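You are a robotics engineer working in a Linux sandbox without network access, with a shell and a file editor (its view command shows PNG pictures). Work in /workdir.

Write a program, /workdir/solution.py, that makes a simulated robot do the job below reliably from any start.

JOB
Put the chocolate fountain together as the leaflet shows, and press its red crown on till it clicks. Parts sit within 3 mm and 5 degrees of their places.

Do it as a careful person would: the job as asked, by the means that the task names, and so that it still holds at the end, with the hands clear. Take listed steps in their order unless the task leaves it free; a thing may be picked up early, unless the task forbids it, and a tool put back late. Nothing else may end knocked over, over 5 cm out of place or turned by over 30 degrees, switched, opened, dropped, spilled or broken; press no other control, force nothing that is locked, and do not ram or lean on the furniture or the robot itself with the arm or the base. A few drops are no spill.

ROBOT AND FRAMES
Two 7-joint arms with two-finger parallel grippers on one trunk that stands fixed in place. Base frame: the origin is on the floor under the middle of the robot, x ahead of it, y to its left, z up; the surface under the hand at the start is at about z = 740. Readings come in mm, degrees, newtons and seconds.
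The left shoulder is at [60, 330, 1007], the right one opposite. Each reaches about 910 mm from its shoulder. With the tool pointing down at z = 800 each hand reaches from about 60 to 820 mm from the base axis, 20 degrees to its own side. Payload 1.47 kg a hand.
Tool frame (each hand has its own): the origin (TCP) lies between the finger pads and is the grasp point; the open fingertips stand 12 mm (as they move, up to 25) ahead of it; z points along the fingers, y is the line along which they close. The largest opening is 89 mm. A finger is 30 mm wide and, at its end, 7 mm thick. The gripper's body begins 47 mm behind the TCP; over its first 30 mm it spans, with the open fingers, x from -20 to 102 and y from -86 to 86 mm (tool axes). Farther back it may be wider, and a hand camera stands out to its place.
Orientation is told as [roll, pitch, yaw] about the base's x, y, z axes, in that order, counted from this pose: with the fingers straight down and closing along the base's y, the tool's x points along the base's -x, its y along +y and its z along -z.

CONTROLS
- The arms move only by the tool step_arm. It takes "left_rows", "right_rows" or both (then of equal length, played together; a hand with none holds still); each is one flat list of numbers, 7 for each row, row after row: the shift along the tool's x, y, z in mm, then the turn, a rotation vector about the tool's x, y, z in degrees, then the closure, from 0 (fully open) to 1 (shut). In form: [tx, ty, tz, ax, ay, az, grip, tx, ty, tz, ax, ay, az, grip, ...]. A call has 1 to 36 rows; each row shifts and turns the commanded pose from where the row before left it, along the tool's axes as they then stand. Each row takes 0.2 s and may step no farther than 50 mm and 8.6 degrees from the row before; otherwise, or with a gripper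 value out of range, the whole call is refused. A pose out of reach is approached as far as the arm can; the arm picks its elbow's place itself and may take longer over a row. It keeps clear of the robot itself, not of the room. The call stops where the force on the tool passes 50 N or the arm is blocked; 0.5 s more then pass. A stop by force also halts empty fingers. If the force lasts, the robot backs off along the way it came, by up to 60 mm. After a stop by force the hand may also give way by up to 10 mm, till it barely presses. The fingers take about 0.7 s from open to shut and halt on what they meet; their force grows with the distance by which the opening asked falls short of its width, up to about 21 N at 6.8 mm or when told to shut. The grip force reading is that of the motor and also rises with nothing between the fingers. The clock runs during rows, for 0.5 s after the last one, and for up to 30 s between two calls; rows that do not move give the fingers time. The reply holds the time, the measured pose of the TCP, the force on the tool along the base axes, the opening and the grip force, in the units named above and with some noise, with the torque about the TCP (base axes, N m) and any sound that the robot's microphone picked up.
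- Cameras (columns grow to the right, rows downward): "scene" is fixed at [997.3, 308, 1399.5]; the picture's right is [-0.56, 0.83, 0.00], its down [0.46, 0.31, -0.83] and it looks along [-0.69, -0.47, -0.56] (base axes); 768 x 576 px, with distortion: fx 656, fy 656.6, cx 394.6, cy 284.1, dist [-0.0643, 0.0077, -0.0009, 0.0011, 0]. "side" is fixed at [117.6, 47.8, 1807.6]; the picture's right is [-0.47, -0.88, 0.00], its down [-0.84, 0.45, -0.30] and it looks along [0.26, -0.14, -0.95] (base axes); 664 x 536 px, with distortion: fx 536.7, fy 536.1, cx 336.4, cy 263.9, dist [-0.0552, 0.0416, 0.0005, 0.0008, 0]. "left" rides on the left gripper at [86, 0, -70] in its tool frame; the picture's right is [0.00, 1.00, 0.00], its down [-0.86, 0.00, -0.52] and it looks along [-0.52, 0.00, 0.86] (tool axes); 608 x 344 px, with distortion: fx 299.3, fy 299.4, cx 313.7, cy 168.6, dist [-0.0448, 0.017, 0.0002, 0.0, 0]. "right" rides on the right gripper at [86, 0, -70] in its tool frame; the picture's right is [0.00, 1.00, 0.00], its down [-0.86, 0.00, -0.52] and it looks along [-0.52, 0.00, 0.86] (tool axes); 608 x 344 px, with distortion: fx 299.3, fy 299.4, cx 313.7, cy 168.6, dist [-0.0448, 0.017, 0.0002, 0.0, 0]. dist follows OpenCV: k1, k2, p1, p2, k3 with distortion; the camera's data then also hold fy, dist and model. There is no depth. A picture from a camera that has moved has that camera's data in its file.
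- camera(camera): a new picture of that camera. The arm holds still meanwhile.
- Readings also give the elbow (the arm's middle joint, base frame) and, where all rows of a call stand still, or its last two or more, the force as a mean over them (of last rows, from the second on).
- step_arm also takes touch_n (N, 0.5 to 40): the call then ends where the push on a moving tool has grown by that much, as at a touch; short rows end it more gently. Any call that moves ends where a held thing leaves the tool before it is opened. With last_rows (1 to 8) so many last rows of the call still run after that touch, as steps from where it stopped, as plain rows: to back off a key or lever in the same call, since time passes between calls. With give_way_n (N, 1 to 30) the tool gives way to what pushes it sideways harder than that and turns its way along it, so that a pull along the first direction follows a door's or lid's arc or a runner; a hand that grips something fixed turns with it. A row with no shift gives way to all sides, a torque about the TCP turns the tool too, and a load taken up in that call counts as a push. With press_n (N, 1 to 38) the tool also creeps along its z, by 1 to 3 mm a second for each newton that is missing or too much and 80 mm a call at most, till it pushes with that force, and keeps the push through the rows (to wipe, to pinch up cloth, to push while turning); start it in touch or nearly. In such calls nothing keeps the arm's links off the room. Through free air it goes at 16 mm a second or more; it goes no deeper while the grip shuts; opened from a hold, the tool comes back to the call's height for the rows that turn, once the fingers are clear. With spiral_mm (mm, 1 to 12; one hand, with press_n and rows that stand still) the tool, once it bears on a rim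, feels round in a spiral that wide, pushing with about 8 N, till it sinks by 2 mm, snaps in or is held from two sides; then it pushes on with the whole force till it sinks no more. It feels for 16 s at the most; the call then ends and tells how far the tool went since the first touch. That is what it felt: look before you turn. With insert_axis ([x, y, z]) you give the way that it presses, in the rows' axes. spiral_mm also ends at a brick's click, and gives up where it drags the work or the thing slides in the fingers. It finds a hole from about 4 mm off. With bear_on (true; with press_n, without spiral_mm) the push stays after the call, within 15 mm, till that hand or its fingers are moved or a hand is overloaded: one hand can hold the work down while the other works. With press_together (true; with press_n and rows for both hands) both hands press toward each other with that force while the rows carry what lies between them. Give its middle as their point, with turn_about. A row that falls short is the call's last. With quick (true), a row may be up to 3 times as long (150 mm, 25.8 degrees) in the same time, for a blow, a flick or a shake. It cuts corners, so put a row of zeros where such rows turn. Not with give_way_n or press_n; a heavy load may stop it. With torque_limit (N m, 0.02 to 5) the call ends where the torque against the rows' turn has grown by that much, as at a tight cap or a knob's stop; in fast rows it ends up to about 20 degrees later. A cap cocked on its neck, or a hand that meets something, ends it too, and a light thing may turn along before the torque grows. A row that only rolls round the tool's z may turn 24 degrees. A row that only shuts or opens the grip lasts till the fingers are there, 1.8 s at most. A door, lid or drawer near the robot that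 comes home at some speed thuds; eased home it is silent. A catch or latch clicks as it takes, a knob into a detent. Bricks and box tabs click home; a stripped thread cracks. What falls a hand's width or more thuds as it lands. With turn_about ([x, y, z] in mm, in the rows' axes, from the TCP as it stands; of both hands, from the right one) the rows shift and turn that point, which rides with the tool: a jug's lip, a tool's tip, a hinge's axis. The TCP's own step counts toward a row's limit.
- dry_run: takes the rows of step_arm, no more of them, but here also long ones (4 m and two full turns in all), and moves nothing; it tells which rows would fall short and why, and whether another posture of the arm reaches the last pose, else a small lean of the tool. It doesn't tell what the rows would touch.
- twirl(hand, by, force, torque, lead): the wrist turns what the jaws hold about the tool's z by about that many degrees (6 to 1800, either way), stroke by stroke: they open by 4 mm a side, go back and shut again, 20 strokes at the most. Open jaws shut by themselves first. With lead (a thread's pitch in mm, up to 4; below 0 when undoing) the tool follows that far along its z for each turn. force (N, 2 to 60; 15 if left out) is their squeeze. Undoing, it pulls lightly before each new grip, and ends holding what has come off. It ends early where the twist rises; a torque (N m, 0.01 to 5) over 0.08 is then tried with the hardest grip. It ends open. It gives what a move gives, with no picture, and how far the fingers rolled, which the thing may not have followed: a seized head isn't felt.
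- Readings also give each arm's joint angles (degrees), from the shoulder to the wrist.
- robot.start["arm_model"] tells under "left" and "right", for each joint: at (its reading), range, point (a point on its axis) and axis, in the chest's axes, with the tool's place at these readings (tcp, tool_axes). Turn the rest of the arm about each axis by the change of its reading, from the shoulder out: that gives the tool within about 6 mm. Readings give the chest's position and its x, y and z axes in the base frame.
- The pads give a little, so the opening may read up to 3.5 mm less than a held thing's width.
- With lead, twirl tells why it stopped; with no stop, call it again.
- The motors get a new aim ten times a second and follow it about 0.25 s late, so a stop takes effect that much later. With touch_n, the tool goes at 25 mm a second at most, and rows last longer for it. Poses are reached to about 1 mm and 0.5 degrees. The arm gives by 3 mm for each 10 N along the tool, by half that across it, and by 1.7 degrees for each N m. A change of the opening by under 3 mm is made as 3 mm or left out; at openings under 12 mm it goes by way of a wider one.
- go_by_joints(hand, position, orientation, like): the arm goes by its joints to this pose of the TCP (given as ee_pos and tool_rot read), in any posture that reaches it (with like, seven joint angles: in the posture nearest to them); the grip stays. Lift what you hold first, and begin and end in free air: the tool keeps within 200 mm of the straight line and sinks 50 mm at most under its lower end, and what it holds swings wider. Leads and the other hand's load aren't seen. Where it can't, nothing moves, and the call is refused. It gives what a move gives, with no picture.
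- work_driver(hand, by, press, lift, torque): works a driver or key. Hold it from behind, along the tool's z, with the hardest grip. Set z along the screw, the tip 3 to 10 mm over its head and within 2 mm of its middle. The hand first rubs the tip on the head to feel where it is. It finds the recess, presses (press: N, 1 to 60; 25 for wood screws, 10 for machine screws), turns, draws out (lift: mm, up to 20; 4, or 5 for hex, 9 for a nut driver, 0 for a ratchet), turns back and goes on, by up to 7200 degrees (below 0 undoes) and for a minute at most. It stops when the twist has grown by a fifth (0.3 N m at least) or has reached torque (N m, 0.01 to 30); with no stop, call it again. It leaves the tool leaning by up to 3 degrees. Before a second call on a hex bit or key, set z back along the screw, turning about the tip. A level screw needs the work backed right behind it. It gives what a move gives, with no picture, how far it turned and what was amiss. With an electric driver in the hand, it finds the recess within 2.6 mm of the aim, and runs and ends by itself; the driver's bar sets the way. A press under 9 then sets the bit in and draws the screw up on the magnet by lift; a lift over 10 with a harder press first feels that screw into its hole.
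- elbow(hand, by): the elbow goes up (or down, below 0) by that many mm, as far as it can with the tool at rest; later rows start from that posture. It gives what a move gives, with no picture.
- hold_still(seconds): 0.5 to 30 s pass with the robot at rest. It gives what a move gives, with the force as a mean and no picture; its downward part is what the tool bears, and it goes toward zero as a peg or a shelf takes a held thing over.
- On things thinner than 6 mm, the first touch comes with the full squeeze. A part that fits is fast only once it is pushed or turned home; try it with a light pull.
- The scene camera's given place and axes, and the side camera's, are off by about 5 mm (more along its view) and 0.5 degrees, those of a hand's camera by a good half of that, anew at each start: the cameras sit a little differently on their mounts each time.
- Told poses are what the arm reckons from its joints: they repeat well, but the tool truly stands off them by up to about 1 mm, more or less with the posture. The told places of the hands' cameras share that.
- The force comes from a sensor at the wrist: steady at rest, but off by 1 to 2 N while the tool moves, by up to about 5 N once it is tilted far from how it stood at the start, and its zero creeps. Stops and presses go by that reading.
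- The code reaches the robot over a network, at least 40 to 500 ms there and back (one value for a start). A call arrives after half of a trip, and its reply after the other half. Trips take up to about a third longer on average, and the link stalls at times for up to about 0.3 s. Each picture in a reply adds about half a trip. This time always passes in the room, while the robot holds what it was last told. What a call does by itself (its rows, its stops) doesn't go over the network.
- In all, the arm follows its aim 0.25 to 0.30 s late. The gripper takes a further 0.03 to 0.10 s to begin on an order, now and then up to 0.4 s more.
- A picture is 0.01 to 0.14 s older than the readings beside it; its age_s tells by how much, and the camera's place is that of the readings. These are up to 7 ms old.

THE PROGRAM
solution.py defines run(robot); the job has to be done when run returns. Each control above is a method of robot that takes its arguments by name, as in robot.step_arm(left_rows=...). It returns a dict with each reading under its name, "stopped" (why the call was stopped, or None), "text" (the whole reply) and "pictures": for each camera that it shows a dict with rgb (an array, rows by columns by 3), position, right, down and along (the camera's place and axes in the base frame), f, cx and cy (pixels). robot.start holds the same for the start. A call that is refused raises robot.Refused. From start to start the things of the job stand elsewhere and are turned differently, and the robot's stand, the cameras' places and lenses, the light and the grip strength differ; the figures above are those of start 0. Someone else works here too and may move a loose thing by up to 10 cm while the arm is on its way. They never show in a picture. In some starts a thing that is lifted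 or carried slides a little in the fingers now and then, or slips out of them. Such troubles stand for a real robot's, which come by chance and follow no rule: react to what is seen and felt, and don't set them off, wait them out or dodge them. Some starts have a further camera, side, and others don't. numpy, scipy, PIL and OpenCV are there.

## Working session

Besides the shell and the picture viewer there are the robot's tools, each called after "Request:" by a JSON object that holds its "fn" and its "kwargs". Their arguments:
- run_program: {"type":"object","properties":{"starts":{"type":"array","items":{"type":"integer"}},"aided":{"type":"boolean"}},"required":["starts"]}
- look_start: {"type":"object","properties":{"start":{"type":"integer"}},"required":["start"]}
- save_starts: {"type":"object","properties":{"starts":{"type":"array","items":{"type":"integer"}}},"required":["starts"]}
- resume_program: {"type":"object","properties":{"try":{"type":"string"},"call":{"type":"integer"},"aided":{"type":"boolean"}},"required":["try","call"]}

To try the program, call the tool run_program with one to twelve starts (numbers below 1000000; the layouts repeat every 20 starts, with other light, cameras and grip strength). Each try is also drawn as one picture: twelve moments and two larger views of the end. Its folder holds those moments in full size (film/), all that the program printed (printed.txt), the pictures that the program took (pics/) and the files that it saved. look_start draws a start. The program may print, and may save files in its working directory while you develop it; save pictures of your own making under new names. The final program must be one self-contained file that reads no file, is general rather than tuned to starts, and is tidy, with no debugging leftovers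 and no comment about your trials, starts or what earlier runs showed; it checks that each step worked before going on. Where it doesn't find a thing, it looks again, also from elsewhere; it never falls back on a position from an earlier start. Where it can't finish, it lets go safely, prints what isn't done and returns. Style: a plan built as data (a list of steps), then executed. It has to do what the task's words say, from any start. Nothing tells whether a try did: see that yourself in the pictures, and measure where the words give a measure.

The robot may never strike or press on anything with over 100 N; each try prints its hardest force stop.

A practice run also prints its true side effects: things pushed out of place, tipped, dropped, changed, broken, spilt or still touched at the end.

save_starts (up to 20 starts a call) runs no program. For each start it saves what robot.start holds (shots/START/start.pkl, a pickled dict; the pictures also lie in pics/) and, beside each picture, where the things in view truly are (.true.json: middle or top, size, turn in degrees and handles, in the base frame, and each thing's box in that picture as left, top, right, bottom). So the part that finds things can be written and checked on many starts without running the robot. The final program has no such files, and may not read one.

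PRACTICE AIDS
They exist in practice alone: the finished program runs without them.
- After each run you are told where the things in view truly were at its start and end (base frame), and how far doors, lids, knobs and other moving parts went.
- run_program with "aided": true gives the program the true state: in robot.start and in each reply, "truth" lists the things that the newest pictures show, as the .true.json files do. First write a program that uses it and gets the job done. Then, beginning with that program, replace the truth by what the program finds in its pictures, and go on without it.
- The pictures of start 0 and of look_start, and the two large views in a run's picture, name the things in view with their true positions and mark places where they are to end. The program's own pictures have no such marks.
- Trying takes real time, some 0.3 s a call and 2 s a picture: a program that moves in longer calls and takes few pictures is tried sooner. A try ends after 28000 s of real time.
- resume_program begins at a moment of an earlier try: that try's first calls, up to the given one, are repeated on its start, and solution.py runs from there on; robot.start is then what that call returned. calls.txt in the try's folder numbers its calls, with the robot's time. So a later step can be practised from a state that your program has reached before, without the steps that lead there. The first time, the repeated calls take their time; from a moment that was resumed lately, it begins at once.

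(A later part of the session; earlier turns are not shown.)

```bash
cd /workdir; ls; ls src dev runs; wc -l src/*.py dev/*.py; cat src/a_head.py src/b_geom.py src/c_shapes.py src/d_parts.py
```

```text
dev
pics
runs
shots
solution.py
src
start0
tools_common.py
dev:
armov.py
build.sh
bundle.py
dbg.py
e1.py
e2.py
e3.py
e4.py
e5.py
e6.py
e7.py
e8.py
ed.py
kin0.py
lib0.py
mk.sh
mk2.sh
mont.py
rect.py
s1.py
s2.py
sol.py
t2.py
t3.py
t_cam.py
t_reach.py
t_seek.py
vis.py

runs:
002_start0
003_start7
004_start0
005_start0
006_start0
007_start13
008_start0
009_start20
009_start40
009_start60
010_start23
010_start27
011_start20
011_start26
011_start28
011_start31
011_start32
011_start37
012_start27

src:
a_head.py
b_geom.py
c_shapes.py
d_parts.py
e_vision.py
f_arms.py
g_plan.py
h_motion.py
i_sight.py
j_work.py
    16 src/a_head.py
    93 src/b_geom.py
   101 src/c_shapes.py
    81 src/d_parts.py
   229 src/e_vision.py
   222 src/f_arms.py
    44 src/g_plan.py
   106 src/h_motion.py
   121 src/i_sight.py
   167 src/j_work.py
    28 dev/armov.py
    68 dev/bundle.py
    36 dev/dbg.py
    12 dev/e1.py
    17 dev/e2.py
    26 dev/e3.py
    33 dev/e4.py
    25 dev/e5.py
    18 dev/e6.py
    37 dev/e7.py
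    15 dev/e8.py
     2 dev/ed.py
    21 dev/kin0.py
    48 dev/lib0.py
    11 dev/mont.py
    18 dev/rect.py
    23 dev/s1.py
    14 dev/s2.py
  1180 dev/sol.py
    14 dev/t2.py
    12 dev/t3.py
    20 dev/t_cam.py
    37 dev/t_reach.py
     9 dev/t_seek.py
    49 dev/vis.py
  2953 total
"""Puts the chocolate fountain together and presses its crown on.

Every part is a solid of revolution, found by fitting its outline to the edges in the hand cameras' pictures.
The arms' postures and ways are planned against a model of the table, the wall, the leaflet and the parts.
Lengths are in mm, forces in N, angles in degrees unless a name says otherwise.
"""
import re
from dataclasses import dataclass

import cv2
import numpy as np
from scipy import ndimage
from scipy.sparse.csgraph import dijkstra
from scipy.spatial.distance import cdist
from scipy.spatial.transform import Rotation

# ---------------------------------------------------------------------------------------------------- geometry

HANDS = ("left", "right")
TABLE_Z = 740.0
UP = np.array([0.0, 0.0, 1.0])
TOOL_DOWN = np.diag([-1.0, 1.0, -1.0])


def turn(vector):
    """The rotation matrix of a rotation vector in degrees."""
    return Rotation.from_rotvec(vector, degrees=True).as_matrix()


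def turn_vector(matrix):
    return Rotation.from_matrix(matrix).as_rotvec(degrees=True)


def about_vertical(angles):
    return turn(np.multiply.outer(angles, UP))


def aligning(axis, wanted):
    """The smallest rotation that takes the one unit vector to the other."""
    normal = np.cross(axis, wanted)
    angle = np.arctan2(length(normal), np.sum(axis * wanted, -1))
    return turn(unit(normal) * np.degrees(angle)[..., None])


def length(vectors):
    return np.sqrt(np.sum(np.square(vectors), -1))


def unit(vectors):
    return vectors / np.maximum(length(vectors), 1e-9)[..., None]


def grid(*ranges):
    return np.stack(np.meshgrid(*ranges, indexing="ij"), -1).reshape(-1, len(ranges)).astype(float)


def span(reach, step):
    return np.arange(-int(reach / step), int(reach / step) + 1) * step


def ramp(value, low, high):
    return np.clip((value - low) / (high - low), 0, 1).astype(np.float32)


def box_distance(points, low, high):
    beyond = np.maximum(np.subtract(low, points), np.subtract(points, high))
    return length(np.maximum(beyond, 0)) + np.minimum(beyond.max(-1), 0)


@dataclass
class Pose:
    """A place and its axes, or an array of them."""
    p: np.ndarray
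    R: np.ndarray

    def __matmul__(self, other):
        return Pose(self.p + (self.R @ other.p[..., None])[..., 0], self.R @ other.R)

    def __getitem__(self, index):
        return Pose(self.p[index], self.R[index])

    def inverse(self):
        return Pose(-self.R.T @ self.p, self.R.T)

    def shifted(self, by):
        return Pose(self.p + by, self.R)

    def outward(self, points):
        return points @ np.swapaxes(self.R, -1, -2) + (self.p if self.p.ndim == 1 else self.p[..., None, :])

    def inward(self, points):
        return (points - self.p) @ self.R

    @property
    def axis(self):
        return self.R[..., 2]

    @property
    def lean(self):
        return np.degrees(np.arccos(np.clip(self.R[..., 2, 2], -1, 1)))


def upright(x, y, z=TABLE_Z):
    return Pose(np.array([x, y, z], float), np.eye(3))


ORIGIN = upright(0, 0, 0)


# ------------------------------------------------------------------------------------------------------- parts

def ring(radius, height, angles):
    return np.stack(np.broadcast_arrays(radius * np.cos(angles), radius * np.sin(angles), height), -1)


class Shape:
    """A solid of revolution. Each loop runs anticlockwise in (radius, height); a third number marks a crease.

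    bulk: cylinders (radius, bottom, top) that enclose it. helix: (radius, bottom, top, pitch) of a screw flight.
    mirror: the height up to which it mirrors the table, so that its colour tells nothing.
    """

    def __init__(self, colour, loops, bulk, helix=None, mirror=0):
        self.colour, self.bulk, self.helix, self.mirror = colour, np.array(bulk, float), helix, mirror
        corners = [np.array([corner[:2] for corner in loop], float) for loop in loops]
        self.crease = np.array([len(corner) > 2 for loop in loops for corner in loop])
        self.start = np.vstack(corners)
        self.run = np.vstack([np.roll(c, -1, 0) - c for c in corners])
        self.normal = unit(self.run[:, ::-1] * [1, -1])
        self.normal_before = unit(np.vstack([c - np.roll(c, 1, 0) for c in corners])[:, ::-1] * [1, -1])
        self.radius, self.height = self.bulk[:, 0].max(), self.bulk[:, 2].max()
        self.reach = np.hypot(self.radius, self.height / 2)

    def edges(self, eye, spacing):
        """Points and tangents of the creases and contours seen from the eye, and probes just off the surface."""
        found = []
        distance, bearing = np.hypot(eye[0], eye[1]) + 1e-6, np.arctan2(eye[1], eye[0])
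        for (r, z), run, normal, before, crease in zip(self.start, self.run, self.normal, self.normal_before,
                                                       self.crease):
            if r > 1:
                angles = np.linspace(0, 2 * np.pi, int(np.clip(2 * np.pi * r / spacing, 10, 100)), endpoint=False)
                sight = np.stack([distance * np.cos(angles - bearing) - r, np.full_like(angles, eye[2] - z)], -1)
                facing, faced = sight @ normal > 0, sight @ before > 0
                angles = angles[(facing | faced) if crease else (facing != faced)]
                off = 0.4 * unit(normal + before)
                found.append((ring(r, z, angles), ring(1, 0, angles + np.pi / 2), ring(r + off[0], z + off[1], angles)))
            size = np.hypot(*run)
            if normal[0] > 0.1 and size > 3:
                cosine = (normal[0] * r + normal[1] * (z - eye[2])) / (normal[0] * distance)
                if abs(cosine) < 0.95:
                    foreshortened = size * distance / np.hypot(distance, eye[2] - z)
                    count = int(np.clip(foreshortened / spacing, 1, 30))
                    share, sign = grid((np.arange(count) + 0.5) / count, [-1, 1]).T
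                    angles, rs, zs = bearing + sign * np.arccos(cosine), r + share * run[0], z + share * run[1]
                    found.append((ring(rs, zs, angles), ring(*run / size, angles),
                                  ring(rs + 0.4 * normal[0], zs + 0.4 * normal[1], angles)))
        if self.helix:
            radius, bottom, top, pitch = self.helix
            found = [[column[np.abs(2 * line[0][:, 2] - top - bottom) > top - bottom] for column in line]
                     for line in found]
            angles = np.arange(0, 2 * np.pi * (top - bottom) / pitch, max(spacing / radius, 0.3))
            angles = angles[np.cos(angles - bearing) > -0.3]
            points = ring(radius, bottom + angles * pitch / (2 * np.pi), angles)
            found.append((points, unit(ring(radius, pitch / (2 * np.pi), angles + np.pi / 2)), points))
        return [np.vstack(column) for column in zip(*found)]

    def skin(self, eye):
        """Points spread over the surface that faces the eye."""
        area = np.cumsum(length(self.run) * (self.start[:, 0] + self.run[:, 0] / 2))
        count = np.arange(160)
        side = np.searchsorted(area, (count + 0.5) / 160 * area[-1])
        r, z = (self.start[side] + self.run[side] * (0.2 + 0.6 * (count * 0.755 % 1))[:, None]
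                + 0.4 * self.normal[side]).T
        points = ring(r, z, count * 2.4)
        facing = np.sum(ring(*self.normal[side].T, count * 2.4) * unit(eye - points), 1) > 0.15
        return points[facing & (z >= self.mirror)]

    def hides(self, points, eye):
        """Which of the points lie behind this solid."""
        sight = eye - points
        rise = np.where(np.abs(self.run[:, 1]) < 0.05, 0.05, self.run[:, 1])
        slope = self.run[:, 0] / rise
        r0, dr = self.start[:, 0] + slope * (points[:, 2:] - self.start[:, 1]), slope * sight[:, 2:]
        a = np.sum(sight[:, :2] ** 2, 1)[:, None] - dr ** 2
        b = np.sum(sight[:, :2] * points[:, :2], 1)[:, None] - r0 * dr
        c = np.sum(points[:, :2] ** 2, 1)[:, None] - r0 ** 2
        hidden = np.zeros(len(points), bool)
        with np.errstate(invalid="ignore", divide="ignore"):
            root = np.sqrt(b * b - a * c)
            for t in ((-b - root) / a, (-b + root) / a):
                share = (points[:, 2:] + t * sight[:, 2:] - self.start[:, 1]) / rise
                hidden |= np.any((t > 0) & (t < 1) & (share >= 0) & (share <= 1), 1)
        return hidden

    def distance(self, points):
        """Distance from the enclosing cylinders, below zero inside."""
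        r, z = np.hypot(points[..., 0], points[..., 1])[..., None], points[..., 2:]
        side, end = r - self.bulk[:, 0], np.maximum(self.bulk[:, 1] - z, z - self.bulk[:, 2])
        outside = np.hypot(np.maximum(side, 0), np.maximum(end, 0))
        return np.min(outside + np.minimum(np.maximum(side, end), 0), -1)

    def balls(self):
        """Balls (x, y, z, radius) that roughly enclose it."""
        size = min(self.radius, self.height / 2)
        centres = np.outer(np.linspace(size, self.height - size, int(self.height / size)), UP)
        if self.radius > size:
            around = np.linspace(0, 2 * np.pi, int(4 * self.radius / size), endpoint=False)
            centres = np.vstack([centres[:1], ring(self.radius - size, size, around)])
        return np.column_stack([centres, np.full(len(centres), size + 3)])


class Board:
    """The leaflet on its stand, which leans back from a front edge on the table; used like a Shape."""

    colour, radius, height, reach = "grey", 232.0, 265.0, 267.0
    foot, rise, across = np.array([-96.5, 0, 0]), np.array([152.5, 0, 265]), np.array([0, 210.0, 0])
    normal = unit(np.cross(rise, across))

    def spots(self, shares):
        return self.foot + np.outer(shares[:, 0], self.rise) + np.outer(shares[:, 1], self.across)

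    def edges(self, eye, spacing):
        ends, sides = grid([0, 1], np.linspace(-1, 1, 40)), grid(np.linspace(0, 1, 30), [-1, 1])
        points = self.spots(np.vstack([ends, sides]))
        tangents = unit(np.repeat([self.across, self.rise], [len(ends), len(sides)], 0))
        return points, tangents, points + unit(eye - points)

    def skin(self, eye):
        points = self.spots(grid(np.linspace(0.03, 0.97, 9), np.linspace(-0.97, 0.97, 12)))
        return points + unit(eye - points)

    def hides(self, points, eye):
        sight = eye - points
        t = (self.foot - points) @ self.normal / (sight @ self.normal + 1e-9)
        met = points + t[:, None] * sight
        return (t > 0) & (t < 1) & (np.abs(met[:, 1]) < self.across[1]) & (met[:, 2] > 0) & (met[:, 2] < self.height)

    def distance(self, points):
        corner = self.across - self.foot
        return np.maximum((points - self.foot) @ self.normal, box_distance(points, -corner, corner + self.height * UP))


C = "crease"
SHAPES = {
    "leaflet": Board(),
    "base": Shape("red", [[(0, 0), (75.7, 0, C), (75.7, 5.4, C), (74, 5.6), (69.5, 39.3), (61.5, 63, C), (8.4, 63, C),
                           (8.4, 83), (7, 84.5, C), (2.8, 84.5), (2.8, 97.5), (1.8, 99), (0, 99)]],
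                  [(88, 0, 42), (69, 42, 63), (8.4, 63, 85), (3, 85, 99)]),
    "basin": Shape("grey", [[(10.5, 0), (58, 0), (72, 9), (79.9, 25.6), (80, 37, C), (76.7, 37, C), (76.7, 25.6),
                             (70, 11), (57, 4), (12.4, 4, C), (12.4, 19.2), (10.5, 21.7, C), (9.3, 21.7, C), (9.3, 1.3)]],
                   [(72, 0, 10), (80, 10, 37)]),
    "auger": Shape("any", [[(3.5, 0), (11.8, 0, C), (11.8, 4), (7.5, 16), (5, 16), (5, 137, C), (3, 137), (3, 152),
                             (1.5, 154), (0, 154), (0, 14), (3.5, 14)]],
                   [(12, 0, 139), (3, 139, 154)], helix=(11.7, 12, 135, 17.5)),
    "tower": Shape("grey", [[(14, 0), (25.1, 0, C), (25.1, 60, C), (22.4, 60, C), (22.4, 94, C), (19.5, 94, C),
                             (19.5, 128, C), (16.6, 128, C), (16.6, 160, C), (13.2, 160, C), (13.2, 1)]],
                   [(25.5, 0, 60), (22.5, 60, 94), (19.5, 94, 128), (16.6, 128, 160)], mirror=110),
    "large tier": Shape("grey", [[(59, 0, C), (56.3, 6.8), (46.2, 16.2), (27.6, 22.1, C), (27.6, 34, C), (23.1, 34, C),
                                  (23.1, 20.6, C), (43, 14), (53, 6), (56, 0)]],
                        [(60, 0, 12), (48, 12, 21), (28, 21, 34)]),
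    "middle tier": Shape("grey", [[(49.2, 0, C), (46.1, 6.6), (38.1, 15), (24.6, 19, C), (24.6, 31, C), (20.1, 31, C),
                                   (20.1, 17.7, C), (35, 12), (43, 6), (46, 0)]],
                         [(50, 0, 11), (40, 11, 18), (25, 18, 31)]),
    "small tier": Shape("grey", [[(39.3, 0, C), (33.5, 11.4, C), (21.7, 16.3, C), (21.7, 28, C), (17.1, 28, C),
                                  (17.1, 14.9, C), (31, 8), (36, 0)]],
                        [(40, 0, 12), (22, 12, 28)]),
    "crown": Shape("red", [[(18, 0), (19.6, 0, C), (19.6, 9.8, C), (27.6, 13.2, C), (27.6, 30, C), (24.8, 30, C),
                            (24.8, 15, C), (13, 15, C), (13, 12), (17, 12), (17, 1)]],
                   [(20, 0, 10), (28, 10, 30)]),
    "guide": Shape("grey", [[(20, 0, C), (23.8, 0, C), (23.8, 3.8, C), (20, 3.8, C)],
                            [(4, 0), (7.8, 0), (7.8, 31.5), (5.9, 33, C), (0, 33), (0, 20), (4, 20)]],
                   [(24, 0, 4), (8, 4, 33)]),
    "peg": Shape("any", [[(0, 0), (31.8, 0, C), (31.8, 9.7, C), (0, 9.7)]], [(32, 0, 10), (3, 10, 24)]),
}


class Body:
    """A thing and where it is; the pose's origin is the middle of its bottom."""

    def __init__(self, name, pose):
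        self.name, self.shape, self.pose = name, SHAPES[name], pose

    @property
    def middle(self):
        return self.pose.p + self.pose.axis * self.shape.height / 2

    @property
    def top(self):
        return self.pose.p + self.pose.axis * self.shape.height
```

```bash
cd /workdir; cat src/e_vision.py src/f_arms.py
```

```text
# ------------------------------------------------------------------------------------------------------ vision

FULL_OPENING = 89.0
PAD_HALF_WIDTH = 15.0
CAMERA = Pose(np.array([86.2, 0.0, -69.2]),
              Rotation.from_matrix([[0, -0.8559, -0.5172], [1, 0, 0], [0, -0.5172, 0.8559]]).as_matrix())


def fingertip(opening):
    """How far the fingertips stand ahead of the TCP."""
    return np.sqrt(55.0 ** 2 - (opening / 2 - 9.0) ** 2) - 30.0


def finger_boxes(opening):
    return [np.array([[-17, side * (opening / 2 - 0.7), -45], [17, side * (opening / 2 + 15), fingertip(opening) + 1.5]])
            for side in (-1, 1)]


class View:
    """An undistorted picture with its camera, its edges and its colour classes.

    arms: the balls of the arms that may be in the way. mounts: the corrections of the hand cameras' told poses.
    """

    def __init__(self, picture, arms, hand=None, tcp=None, opening=None, mounts=None):
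        self.hand, self.opening, self.mounts, self.offset = hand, opening, mounts, np.zeros(3)
        axes = np.array([picture["right"], picture["down"], picture["along"]], float).T
        self.told = Pose(np.array(picture["position"], float), Rotation.from_matrix(axes).as_matrix())
        if hand:
            self.tool = Pose(tcp, self.told.R @ CAMERA.R.T)
            self.told = self.tool @ CAMERA
        self.focal = np.array([picture["f"], picture.get("fy", picture["f"])], np.float32)
        self.centre = np.array([picture["cx"], picture["cy"]], np.float32)
        self.size = np.array(picture["rgb"].shape[1::-1], np.float32)
        lens = np.array([[self.focal[0], 0, self.centre[0]], [0, self.focal[1], self.centre[1]], [0, 0, 1]])
        maps = cv2.initUndistortRectifyMap(lens, np.array(picture.get("dist", np.zeros(5)), float), None, lens,
                                           picture["rgb"].shape[1::-1], cv2.CV_32FC1)
        rgb = cv2.remap(picture["rgb"].astype(np.float32), *maps, cv2.INTER_CUBIC, borderMode=cv2.BORDER_REPLICATE)
        self.rgb = cv2.GaussianBlur(np.maximum(rgb, 0), (0, 0), 0.6)
        log = np.log(cv2.GaussianBlur(self.rgb, (0, 0), 0.6) + 20)
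        slope = cv2.Sobel(log, cv2.CV_32F, 1, 0, scale=1 / 8) + 1j * cv2.Sobel(log, cv2.CV_32F, 0, 1, scale=1 / 8)
        self.edge = (np.sum(slope ** 2, -1) / (np.sum(np.abs(slope) ** 2, -1) + 0.045 ** 2)).astype(np.complex64)
        self.colour = self.colour_classes(log)
        self.covered = self.robot_depths(*map(np.concatenate, zip(*arms)))

    @staticmethod
    def colour_classes(log):
        redness, yellowness, light = log[..., 0] - log[..., 1], log[..., 1] - log[..., 2], log[..., 1]
        woody = (yellowness > 0.15) & (redness < 0.45) & (light > np.percentile(light, 95) - 0.7)
        tint, shine = (np.median(yellowness[woody]), np.median(light[woody])) if woody.mean() > 0.03 else (0.38, 5.0)
        yellow, red = ramp(yellowness, tint - 0.24, tint - 0.12), ramp(redness - yellowness, 0.15, 0.35)
        dark = ramp(light, shine - 0.3, shine - 0.8)
        return {"wood": yellow * (1 - red), "red": red, "grey": np.maximum(1 - yellow, dark) * (1 - red),
                "any": 1 - red}

    def robot_depths(self, centres, radii):
        """For each pixel, the depth beyond which the robot hides everything."""
        depths = np.full(self.edge.shape, 1e5, np.float32)
        local = self.camera.inward(centres)
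        for k in np.argsort(-local[:, 2]):
            if local[k, 2] > radii[k] and length(local[k, :2]) < 3 * local[k, 2]:
                size = self.focal[0] * radii[k] / local[k, 2]
                cv2.circle(depths, self.project(centres[k]).astype(int).tolist(), int(size), local[k, 2], -1)
        for box in finger_boxes(self.opening) if self.hand else []:
            corners = self.project(self.tool.outward(grid(*box.T))).astype(np.int32)
            cv2.fillConvexPoly(depths, cv2.convexHull(corners), 135)
        return depths

    @property
    def camera(self):
        """The told pose, corrected by what is known of the camera's mount."""
        return (self.told @ self.mounts[self.hand] if self.hand else self.told).shifted(self.offset)

    def project(self, points):
        return self.pixels(self.camera.inward(points))

    def pixels(self, local):
        return local[..., :2] / np.maximum(local[..., 2:], 1.0) * self.focal + self.centre

    def inside(self, pixels, border=3):
        return np.all((pixels > border) & (pixels < self.size - 1 - border), -1)

    def sample(self, layer, points, shifts=np.zeros((1, 3))):
        """A layer's values at the shifted points, and which of these are in sight."""
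        camera = self.camera
        local = camera.inward(points).astype(np.float32) + (shifts @ camera.R).astype(np.float32)[:, None]
        pixels = self.pixels(local)
        spots = np.clip(pixels + 0.5, 0, self.size - 1).astype(np.int32)
        index = spots[..., 1] * layer.shape[1] + spots[..., 0]
        return layer.take(index), self.inside(pixels) & (local[..., 2] < self.covered.take(index))

    def unhidden(self, points, bodies):
        """Which points lie neither behind the bodies nor, close up, behind the fingers."""
        eye, hidden = self.camera.p, np.zeros(len(points), bool)
        sight = unit(points - eye)
        for body in bodies:
            near = length(np.cross(sight, body.middle - eye)) < body.shape.reach
            if near.any():
                hidden[near] |= body.shape.hides(body.pose.inward(points[near]), body.pose.inward(eye))
        near = self.camera.inward(points)[:, 2] < 140
        for box in finger_boxes(self.opening) if self.hand and near.any() else []:
            start = self.tool.inward(points[near])
            ends = (box[:, None] - start) / (self.tool.inward(eye) - start + 1e-9)
            hidden[near] |= np.maximum(ends.min(0).max(1), 0) < np.minimum(ends.max(0).min(1), 1)
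        return ~hidden

    def edges(self, body, others, pixels_apart):
        """The body's unhidden edge points, their unit normals in the picture, and how many it shows when clear."""
        eye = body.pose.inward(self.camera.p)
        spacing = pixels_apart * length(self.camera.p - body.middle) / self.focal[0]
        points, tangents, probes = body.shape.edges(eye, spacing)
        seen = ~body.shape.hides(probes, eye)
        count = seen.sum()
        seen &= self.unhidden(body.pose.outward(probes), [other for other in others if other is not body])
        points, tangents = body.pose.outward(points[seen]), tangents[seen] @ body.pose.R.T
        along = unit(self.project(points + 0.1 * tangents) - self.project(points))
        return points, along[:, ::-1] * [1, -1], count

    def match(self, bodies, others=(), shifts=np.zeros((1, 3)), pixels_apart=6):
        """For each shift of the bodies: how well they match the picture, and which share of them it shows."""
        tally, others = np.zeros((5, len(shifts))), {*bodies, *others}
        for body in bodies:
            points, normals, count = self.edges(body, others, pixels_apart)
            edge, seen = self.sample(self.edge, points, shifts)
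            support = (edge * ((normals[:, 0] - 1j * normals[:, 1]) ** 2).astype(np.complex64)).real
            skin = body.pose.outward(body.shape.skin(body.pose.inward(self.camera.p)))
            colour, painted = self.sample(self.colour[body.shape.colour], skin[self.unhidden(skin, others)], shifts)
            tally[:4] += [np.sum(support * seen, 1), seen.sum(1), np.sum(colour * painted, 1), painted.sum(1)]
            tally[4] += count
        support, seen, colour, painted, count = tally
        return support / (seen + 10) * (0.3 + 0.7 * np.minimum(1.4 * colour / (painted + 1), 1)), seen / (count + 1)

    def misses(self, pixels, normals, reach):
        """How far along its normal the best edge near each pixel lies, and how much that is to be trusted."""
        steps = np.arange(-reach - 1, reach + 1.01, 0.5)
        line = pixels[:, None] + steps[:, None] * normals[:, None]
        along = (normals[:, ::-1] * [1, -1])[:, None]
        profile = sum(cv2.remap(self.rgb, (line + side * along).astype(np.float32), None, cv2.INTER_CUBIC)
                      for side in (-1.2, 0, 1.2)) / 3
        slope = length(profile[:, 2:] - profile[:, :-2])
        contrast = slope / (profile[:, 1:-1].mean(-1) + 30)
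        peak = (slope[:, 1:-1] >= slope[:, :-2]) & (slope[:, 1:-1] > slope[:, 2:])
        trust = peak * contrast[:, 1:-1] ** 2 / (contrast[:, 1:-1] ** 2 + 0.06 ** 2)
        best = np.argmax(trust * np.exp(-(steps[2:-2] / reach) ** 2), 1)
        rows = np.arange(len(pixels))
        low, mid, high = (slope[rows, best + k] for k in range(3))
        between = np.clip(0.25 * (high - low) / np.maximum(2 * mid - low - high, 1e-6), -0.25, 0.25)
        return steps[2:-2][best] + between, trust[rows, best]


def seek(views, bodies, others, reach, step, slack=0.0):
    """The best level shift of the bodies within reach (x, y), and its score; the views may disagree by slack."""
    xs, ys = span(reach[0], step), span(reach[1], step)
    shifts, tile = grid(xs, ys, [0]).reshape(len(xs), len(ys), 3), 28
    total, weight = np.zeros((2, len(xs), len(ys)))
    for view in views:
        score, share = np.zeros((2, len(xs), len(ys)))
        for i, j in grid(range(0, len(xs), tile), range(0, len(ys), tile)).astype(int):
            part = np.s_[i:i + tile, j:j + tile]
            centre, flat = shifts[part].mean((0, 1)), shifts[part].reshape(-1, 3)
            if view.inside(view.project(bodies[0].middle + flat[::7]), -60).any():
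                moved = [Body(body.name, body.pose.shifted(centre)) for body in bodies]
                matches = view.match(moved, others, flat - centre)
                score[part], share[part] = (layer.reshape(shifts[part].shape[:2]) for layer in matches)
        total += ndimage.maximum_filter(score, 1 + 2 * int(slack / step)) * share
        weight += share
    score = total / (weight + 0.25)
    for other in others:
        if isinstance(other.shape, Shape) and other.pose.p[2] < TABLE_Z + 30:
            apart = length((bodies[0].middle + shifts - other.middle)[..., :2])
            score[apart < 0.8 * max(other.shape.radius, bodies[0].shape.radius)] = 0
    score = 0.9 * score + 0.1 * ndimage.uniform_filter(score, 1 + 2 * int(slack / step))
    return shifts.reshape(-1, 3)[score.argmax()], score.max()


def fit(sightings, freedoms, others=(), views=(), hands=(), reaches=(4, 3, 2, 2, 1.5, 1.5)):
    """Moves bodies so that their edges lie on those in the pictures.

    sightings: pairs (view, body). freedoms: triples (bodies that move as one, frame, spreads), the spreads being
    the expected shifts and turns along the frame's axes, about its origin. The small errors of place of the given
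    views, and the camera mounts of the given hands, are fitted as well.
    """
    for view in views:
        view.offset = np.zeros(3)
    group = {body: k for k, (bodies, _, _) in enumerate(freedoms) for body in bodies}
    spreads = np.concatenate([spread for _, _, spread in freedoms] + [[3, 3, 3, 0.4, 0.4, 0.4]] * len(hands)
                             + [[0.4 if hands else 1.0] * 3] * len(views))
    first_hand, first_view = 6 * len(freedoms), 6 * (len(freedoms) + len(hands))
    stiffness, total = 1 / np.maximum(spreads, 1e-4) ** 2, np.zeros(len(spreads))

    def leverage(points, pull, frame):
        return np.hstack([pull @ frame.R, np.radians(np.cross(points - frame.p, pull) @ frame.R)])

    for reach in reaches:
        normal, wanted = np.diag(stiffness), -stiffness * total
        for view, body in sightings:
            points, normals, _ = view.edges(body, {*group, *others}, 4)
            pixels = view.project(points)
            seen = view.inside(pixels, reach + 3) & view.sample(view.edge, points)[1][0]
            if seen.sum() < 8:
                continue
            points, normals, pixels = points[seen], normals[seen], pixels[seen]
            miss, trust = view.misses(pixels, normals, reach)
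            weight = trust / (1 + (miss / (0.35 * reach)) ** 2)
            weight *= min(1.0, 80 / (weight.sum() + 1e-9)) / 0.4 ** 2
            pull = np.stack([np.sum((view.project(points + 0.1 * axis) - pixels) * normals, 1) / 0.1
                             for axis in np.eye(3)], 1)
            rows = np.zeros((len(points), len(spreads)))
            k = group[body]
            rows[:, 6 * k:6 * k + 6] = leverage(points, pull, freedoms[k][1])
            if view.hand in hands:
                k = first_hand + 6 * hands.index(view.hand)
                rows[:, k:k + 6] = -leverage(points, pull, view.camera)
            if view in views:
                k = first_view + 3 * views.index(view)
                rows[:, k:k + 3] = -pull
            normal += rows.T @ (rows * weight[:, None])
            wanted += rows.T @ (miss * weight)
        change = np.linalg.solve(normal, wanted)
        total += change
        for k, (bodies, frame, _) in enumerate(freedoms):
            motion = frame @ Pose(change[6 * k:6 * k + 3], turn(change[6 * k + 3:6 * k + 6])) @ frame.inverse()
            for body in bodies:
                body.pose = motion @ body.pose
        for k, hand in enumerate(hands):
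            step = change[first_hand + 6 * k:first_hand + 6 * k + 6]
            views[0].mounts[hand] = views[0].mounts[hand] @ Pose(step[:3], turn(step[3:]))
        for k, view in enumerate(views):
            view.offset = view.offset + change[first_view + 3 * k:first_view + 3 * k + 3]


# -------------------------------------------------------------------------------------------------------- arms

# For each link, balls (ahead, outward, up, radius) about the shoulder that enclose it when all joints read zero.
LINK_BALLS = [
    [(0, 0, 0, 52), (0, -35, 0, 50)],
    [(0, -95, 0, 50), (0, -92, 65, 50), (0, -88, 125, 48), (0, -10, 130, 50), (0, 0, 180, 47)],
    [(2, 0, 235, 48), (25, -5, 280, 48), (52, -5, 293, 48), (52, 35, 293, 48)],
    [(52, 95, 293, 46), (15, 88, 335, 46), (-25, 72, 378, 46), (-25, 5, 378, 46), (-25, 0, 430, 46), (-25, 0, 480, 46)],
    [(-25, 35, 525, 38), (-25, 72, 580, 34), (-25, 68, 635, 42)],
    [(-25, 15, 635, 44), (-25, -25, 635, 44), (-65, 0, 630, 44), (-101, 0, 622, 44), (-101, 0, 680, 40)],
]
LINK_DOUBT = 10.0
PALM_BALLS = [(0, -30, -70, 23), (0, 0, -70, 23), (0, 30, -70, 23), (0, -25, -100, 30), (0, 25, -100, 30),
              (0, -18, -130, 36), (0, 18, -130, 36), (0, 0, -168, 42), (-40, -12, -92, 19), (-40, 12, -92, 19),
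              (-40, 0, -108, 21), (92, 0, -80, 19), (68, 0, -103, 13), (48, 0, -117, 14)]


def hand_balls(opening):
    """Balls (x, y, z, radius) in the tool's frame that enclose the hand."""
    inner, tip = opening / 2, fingertip(opening)
    finger = ([(x, inner + 4, tip - 4, 4) for x in (-11, 0, 11)]
              + [(x, inner + 7, tip - back, 7) for x in (-8, 8) for back in (15, 28)]
              + [(0, inner + 13, tip - 42, 14), (0, inner / 2 + 36, -40, 17), (0, inner / 2 + 44, -60, 20)])
    return np.vstack([PALM_BALLS, finger, np.multiply(finger, [1, -1, 1, 1])])


class Arm:
    """One arm's kinematics; joint angles come as arrays with seven of them in the last axis."""

    def __init__(self, start, hand):
        model = start["arm_model"][hand]
        chest = Pose(np.array(start["chest position"], float), np.array(start["chest axes"], float).T)
        self.rest, self.limits = np.array(model["at"]), np.array(model["range"]).T
        self.points, self.axes = chest.outward(np.array(model["point"])), unit(np.array(model["axis"]) @ chest.R.T)
        self.crosses = np.cross(np.eye(3), self.axes[:, None])
        self.tool_at_rest = chest @ Pose(np.array(model["tcp"]), turn(turn_vector(np.array(model["tool_axes"]).T)))
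        self.shoulder, self.side = self.points[0], np.sign(model["point"][0][1])
        self.centres = [link.inward(np.array(balls)[:, :3] * [1, self.side, 1] @ chest.R.T + self.shoulder)
                        for link, balls in zip(self.links(np.zeros(7)), LINK_BALLS)]
        self.radii = np.vstack(LINK_BALLS)[:, 3] + LINK_DOUBT

    def links(self, joints):
        """How each link has moved from where the model tells it."""
        angles, links = np.radians(joints - self.rest)[..., None, None], [ORIGIN]
        for k, (cross, point) in enumerate(zip(self.crosses, self.points)):
            R = np.eye(3) + np.sin(angles[..., k, :, :]) * cross + (1 - np.cos(angles[..., k, :, :])) * (cross @ cross)
            links.append(links[-1] @ Pose(point - R @ point, R))
        return links[1:]

    def tool(self, joints):
        return self.links(joints)[-1] @ self.tool_at_rest

    def balls(self, joints, tool_balls):
        """Centres and radii of the arm's balls, followed by those that ride on the tool."""
        links = self.links(joints)
        centres = [link.outward(points) for link, points in zip(links, self.centres)]
        centres.append((links[-1] @ self.tool_at_rest).outward(tool_balls[:, :3]))
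        return np.concatenate(centres, -2), np.concatenate([self.radii, tool_balls[:, 3]])

    def jacobian(self, joints):
        links = self.links(joints)
        tool = links[-1] @ self.tool_at_rest
        axes = np.stack([link.R @ axis for link, axis in zip(links, self.axes)], -2)
        levers = np.stack([tool.p - link.p - link.R @ point for link, point in zip(links, self.points)], -2)
        return tool, np.concatenate([np.cross(axes, levers) / 300, axes], -1)

    def solve(self, goal, joints, rounds):
        """Moves the joints by least steps, as step_arm does, to the goal; also tells which got there."""
        for _ in range(rounds):
            tool, slopes = self.jacobian(joints)
            twist = np.cross(tool.R, goal.R, axis=-2).sum(-1) / 2
            miss = np.concatenate([(goal.p - tool.p) / 300, twist], -1)
            normal = np.swapaxes(slopes, -1, -2) @ slopes + 3e-4 * np.eye(6)
            step = np.degrees(slopes @ np.linalg.solve(normal, miss[..., None]))[..., 0]
            joints = joints + step / np.maximum(length(step) / 30, 1)[..., None]
        tool = self.tool(joints)
        return joints, (length(goal.p - tool.p) < 1) & (np.abs(goal.R - tool.R).max((-1, -2)) < 0.01)

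    def strain(self, joints):
        """The cost of standing near the joints' limits or near a singular posture."""
        room = np.minimum(joints - self.limits[0], self.limits[1] - joints).min(-1)
        agility = np.linalg.svd(self.jacobian(joints)[1], compute_uv=False)[..., -1]
        cost = 30 * ramp(room, 25, 6) + 40 * ramp(agility, 0.3, 0.1)
        return np.where((room > 6) & (joints[..., 3] > 35) & (joints[..., 5] < 140) & (agility > 0.08), cost, np.inf)


# -------------------------------------------------------------------------------------------------------- room

TABLE_WIDTH = 880.0
WALL_GAP = 10.0
WAY_MARGIN = 22.0


class Room:
    """What the arms must keep clear of, and the planning of their postures and ways.

    The table stands against a wall on its right and has an armchair on its left.
    """

    def __init__(self, start):
        self.arms = {hand: Arm(start, hand) for hand in HANDS}
        self.joints = {hand: np.array(start[f"{hand}_joint angles"]) for hand in HANDS}
        self.pole = np.array(start["chest position"][:2]) + [-80, 0]
        self.bodies, self.floor = {}, TABLE_Z
        self.random = np.random.default_rng(0)
        centres, radii = self.arm_balls("right")
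        self.wall = np.min(centres[:, 1] - radii)

    def arm_balls(self, hand, postures=None):
        postures = np.array([self.joints[hand]] if postures is None else postures)
        centres, radii = self.arms[hand].balls(postures, hand_balls(FULL_OPENING))
        return centres.reshape(-1, 3), np.tile(radii, len(postures))

    def distance(self, points, ignore=()):
        """How far the points are from the furniture and the things on the table."""
        chair = self.wall + WALL_GAP + TABLE_WIDTH
        distance = np.minimum.reduce([points[..., 2] - np.where(points[..., 0] > 200, self.floor, TABLE_Z),
                                      points[..., 1] - self.wall,
                                      box_distance(points, [430, chair, 0], [1500, chair + 900, 990]),
                                      length(points[..., :2] - self.pole) - 30])
        for body in self.bodies.values():
            if body.name not in ignore:
                near = length(points - body.middle) < body.shape.reach + 140
                distance[near] = np.minimum(distance[near], body.shape.distance(body.pose.inward(points[near])))
        return distance

    def gaps(self, hand, joints, tool_balls, ignore=(), avoid=None):
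        """The free space about each ball of the arm; what rides on the tool may touch the ignored bodies.

        avoid: postures of the other arm to keep clear of, in place of the one that it has.
        """
        arm = self.arms[hand]
        centres, radii = arm.balls(joints, tool_balls)
        count = len(arm.radii)
        distance = np.concatenate([self.distance(centres[..., :count, :]),
                                   self.distance(centres[..., count:, :], ignore)], -1)
        for other, stand in self.arms.items():
            first = count - 8 if other == hand else 0
            column = np.hypot(length(centres[..., first:, :2] - stand.shoulder[:2]),
                              np.maximum(centres[..., first:, 2] - stand.shoulder[2], 0)) - 70
            distance[..., first:] = np.minimum(distance[..., first:], column)
            if other != hand and (avoid is None or len(avoid)):
                others, sizes = self.arm_balls(other, avoid)
                apart = cdist(centres.reshape(-1, 3), others) - sizes - 15
                distance = np.minimum(distance, apart.min(1).reshape(distance.shape))
        return distance - radii

    def postures(self, hand, track, tool_balls, ignore=(), costs=0.0, margin=0.0, avoid=None):
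        """Ways to follow one of the tracks, the best first: (cost, which track, joints at each of its poses).

        track: the tool's successive poses, each an array with one entry for each alternative.
        """
        arm, count = self.arms[hand], len(track[0].p)
        spare = np.min([(self.distance(poses.outward(tool_balls[:, :3]), ignore) - tool_balls[:, 3]).min(1)
                        for poses in track], 0)
        costs = np.broadcast_to(costs, count)
        which = np.array([k for k in np.argsort(costs, kind="stable") if spare[k] > margin][:72], int)
        which = np.repeat(which, max(10, 500 // (len(which) + 1)))
        if len(which) == 0:
            return []
        bearing = np.degrees(np.arctan2(*(track[0].p[which] - arm.shoulder)[:, 1::-1].T))
        joints = [0, -10, 0, 110, 0, 70, 0] + self.random.normal(size=(len(which), 7)) * [10, 20, 10, 20, 50, 25, 120]
        joints[:, :3] += np.outer(self.random.uniform(-100, 100, len(which)), [1, 0, -1])
        joints[:, 0] -= bearing
        joints[::8] = self.joints[hand]
        joints, reached = arm.solve(track[0][which], joints, 25)
        ways, which = (joints[reached, None] + 180) % 360 - 180, which[reached]
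        burden = np.zeros(len(which))
        for poses in track:
            joints, reached = arm.solve(poses[which], ways[:, -1], 5)
            gaps = self.gaps(hand, joints, tool_balls, ignore, avoid)
            arm_gap, tool_gap = gaps[:, :len(arm.radii)].min(1), gaps[:, len(arm.radii):].min(1)
            cost = arm.strain(joints) + 60 * ramp(arm_gap, 50, 0) ** 2 + 40 * ramp(tool_gap, 20, 0) ** 2
            burden = np.maximum(burden, cost)
            good = (reached & (arm_gap > 0) & (tool_gap > margin) & np.isfinite(burden)
                    & (np.abs(joints - ways[:, -1]).max(1) < 45))
            ways, which, burden = np.hstack([ways, joints[:, None]])[good], which[good], burden[good]
        cost = burden + costs[which] + 0.12 * length(ways[:, 0] - self.joints[hand])
        return [(cost[k], which[k], ways[k, 1:]) for k in np.argsort(cost)]

    def is_open(self, hand, start, goal, tool_balls, axis):
        """Whether the straight way between two postures is free, and keeps the held part's axis near upright."""
        joints = np.linspace(start, goal, int(np.abs(goal - start).max() / 2.5) + 3)
        gaps = self.gaps(hand, joints, tool_balls)
        if np.any(gaps < np.minimum(WAY_MARGIN, np.minimum(gaps[0], gaps[-1]) - 2)):
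            return False
        if axis is None:
            return True
        rise = (self.arms[hand].tool(joints).R @ axis)[:, 2]
        return rise.min() > min(np.cos(np.radians(18)), rise[0] - 0.02, rise[-1] - 0.02)

    def route(self, hand, goal, tool_balls, axis=None):
        """Postures to pass through, on straight ways in joint space, to the goal; None if none are found."""
        arm, start = self.arms[hand], self.joints[hand]
        if self.is_open(hand, start, goal, tool_balls, axis):
            return [goal]
        share = np.clip(self.random.uniform(-0.2, 1.2, (300, 1)), 0, 1)
        joints = start + share * (goal - start) + self.random.normal(size=(300, 7)) * self.random.uniform(0, 30, (300, 1))
        tools = arm.tool(joints).shifted(np.outer(self.random.uniform(0, 220, 300), UP))
        if axis is not None:
            tools.R = aligning(tools.R @ axis, UP) @ tools.R
        joints, reached = arm.solve(tools, joints, 12)
        good = reached & np.isfinite(arm.strain(joints)) & (self.gaps(hand, joints, tool_balls).min(1) > WAY_MARGIN)
        nodes = np.vstack([start, goal, joints[good]])
        apart = cdist(nodes, nodes)
        weights, checked = apart + apart ** 2 / 400 + 30, set()
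        while len(checked) < 250:
            before = dijkstra(weights, indices=1, return_predecessors=True)[1]
            if before[0] < 0:
                break
            way = [0]
            while way[-1] != 1:
                way.append(before[way[-1]])
            for a, b in zip(way, way[1:]):
                if (a, b) not in checked and not self.is_open(hand, nodes[a], nodes[b], tool_balls, axis):
                    weights[a, b] = weights[b, a] = 0
                checked.add((a, b))
            if all(weights[a, b] for a, b in zip(way, way[1:])):
                return list(nodes[way[1:]])
        return None
```

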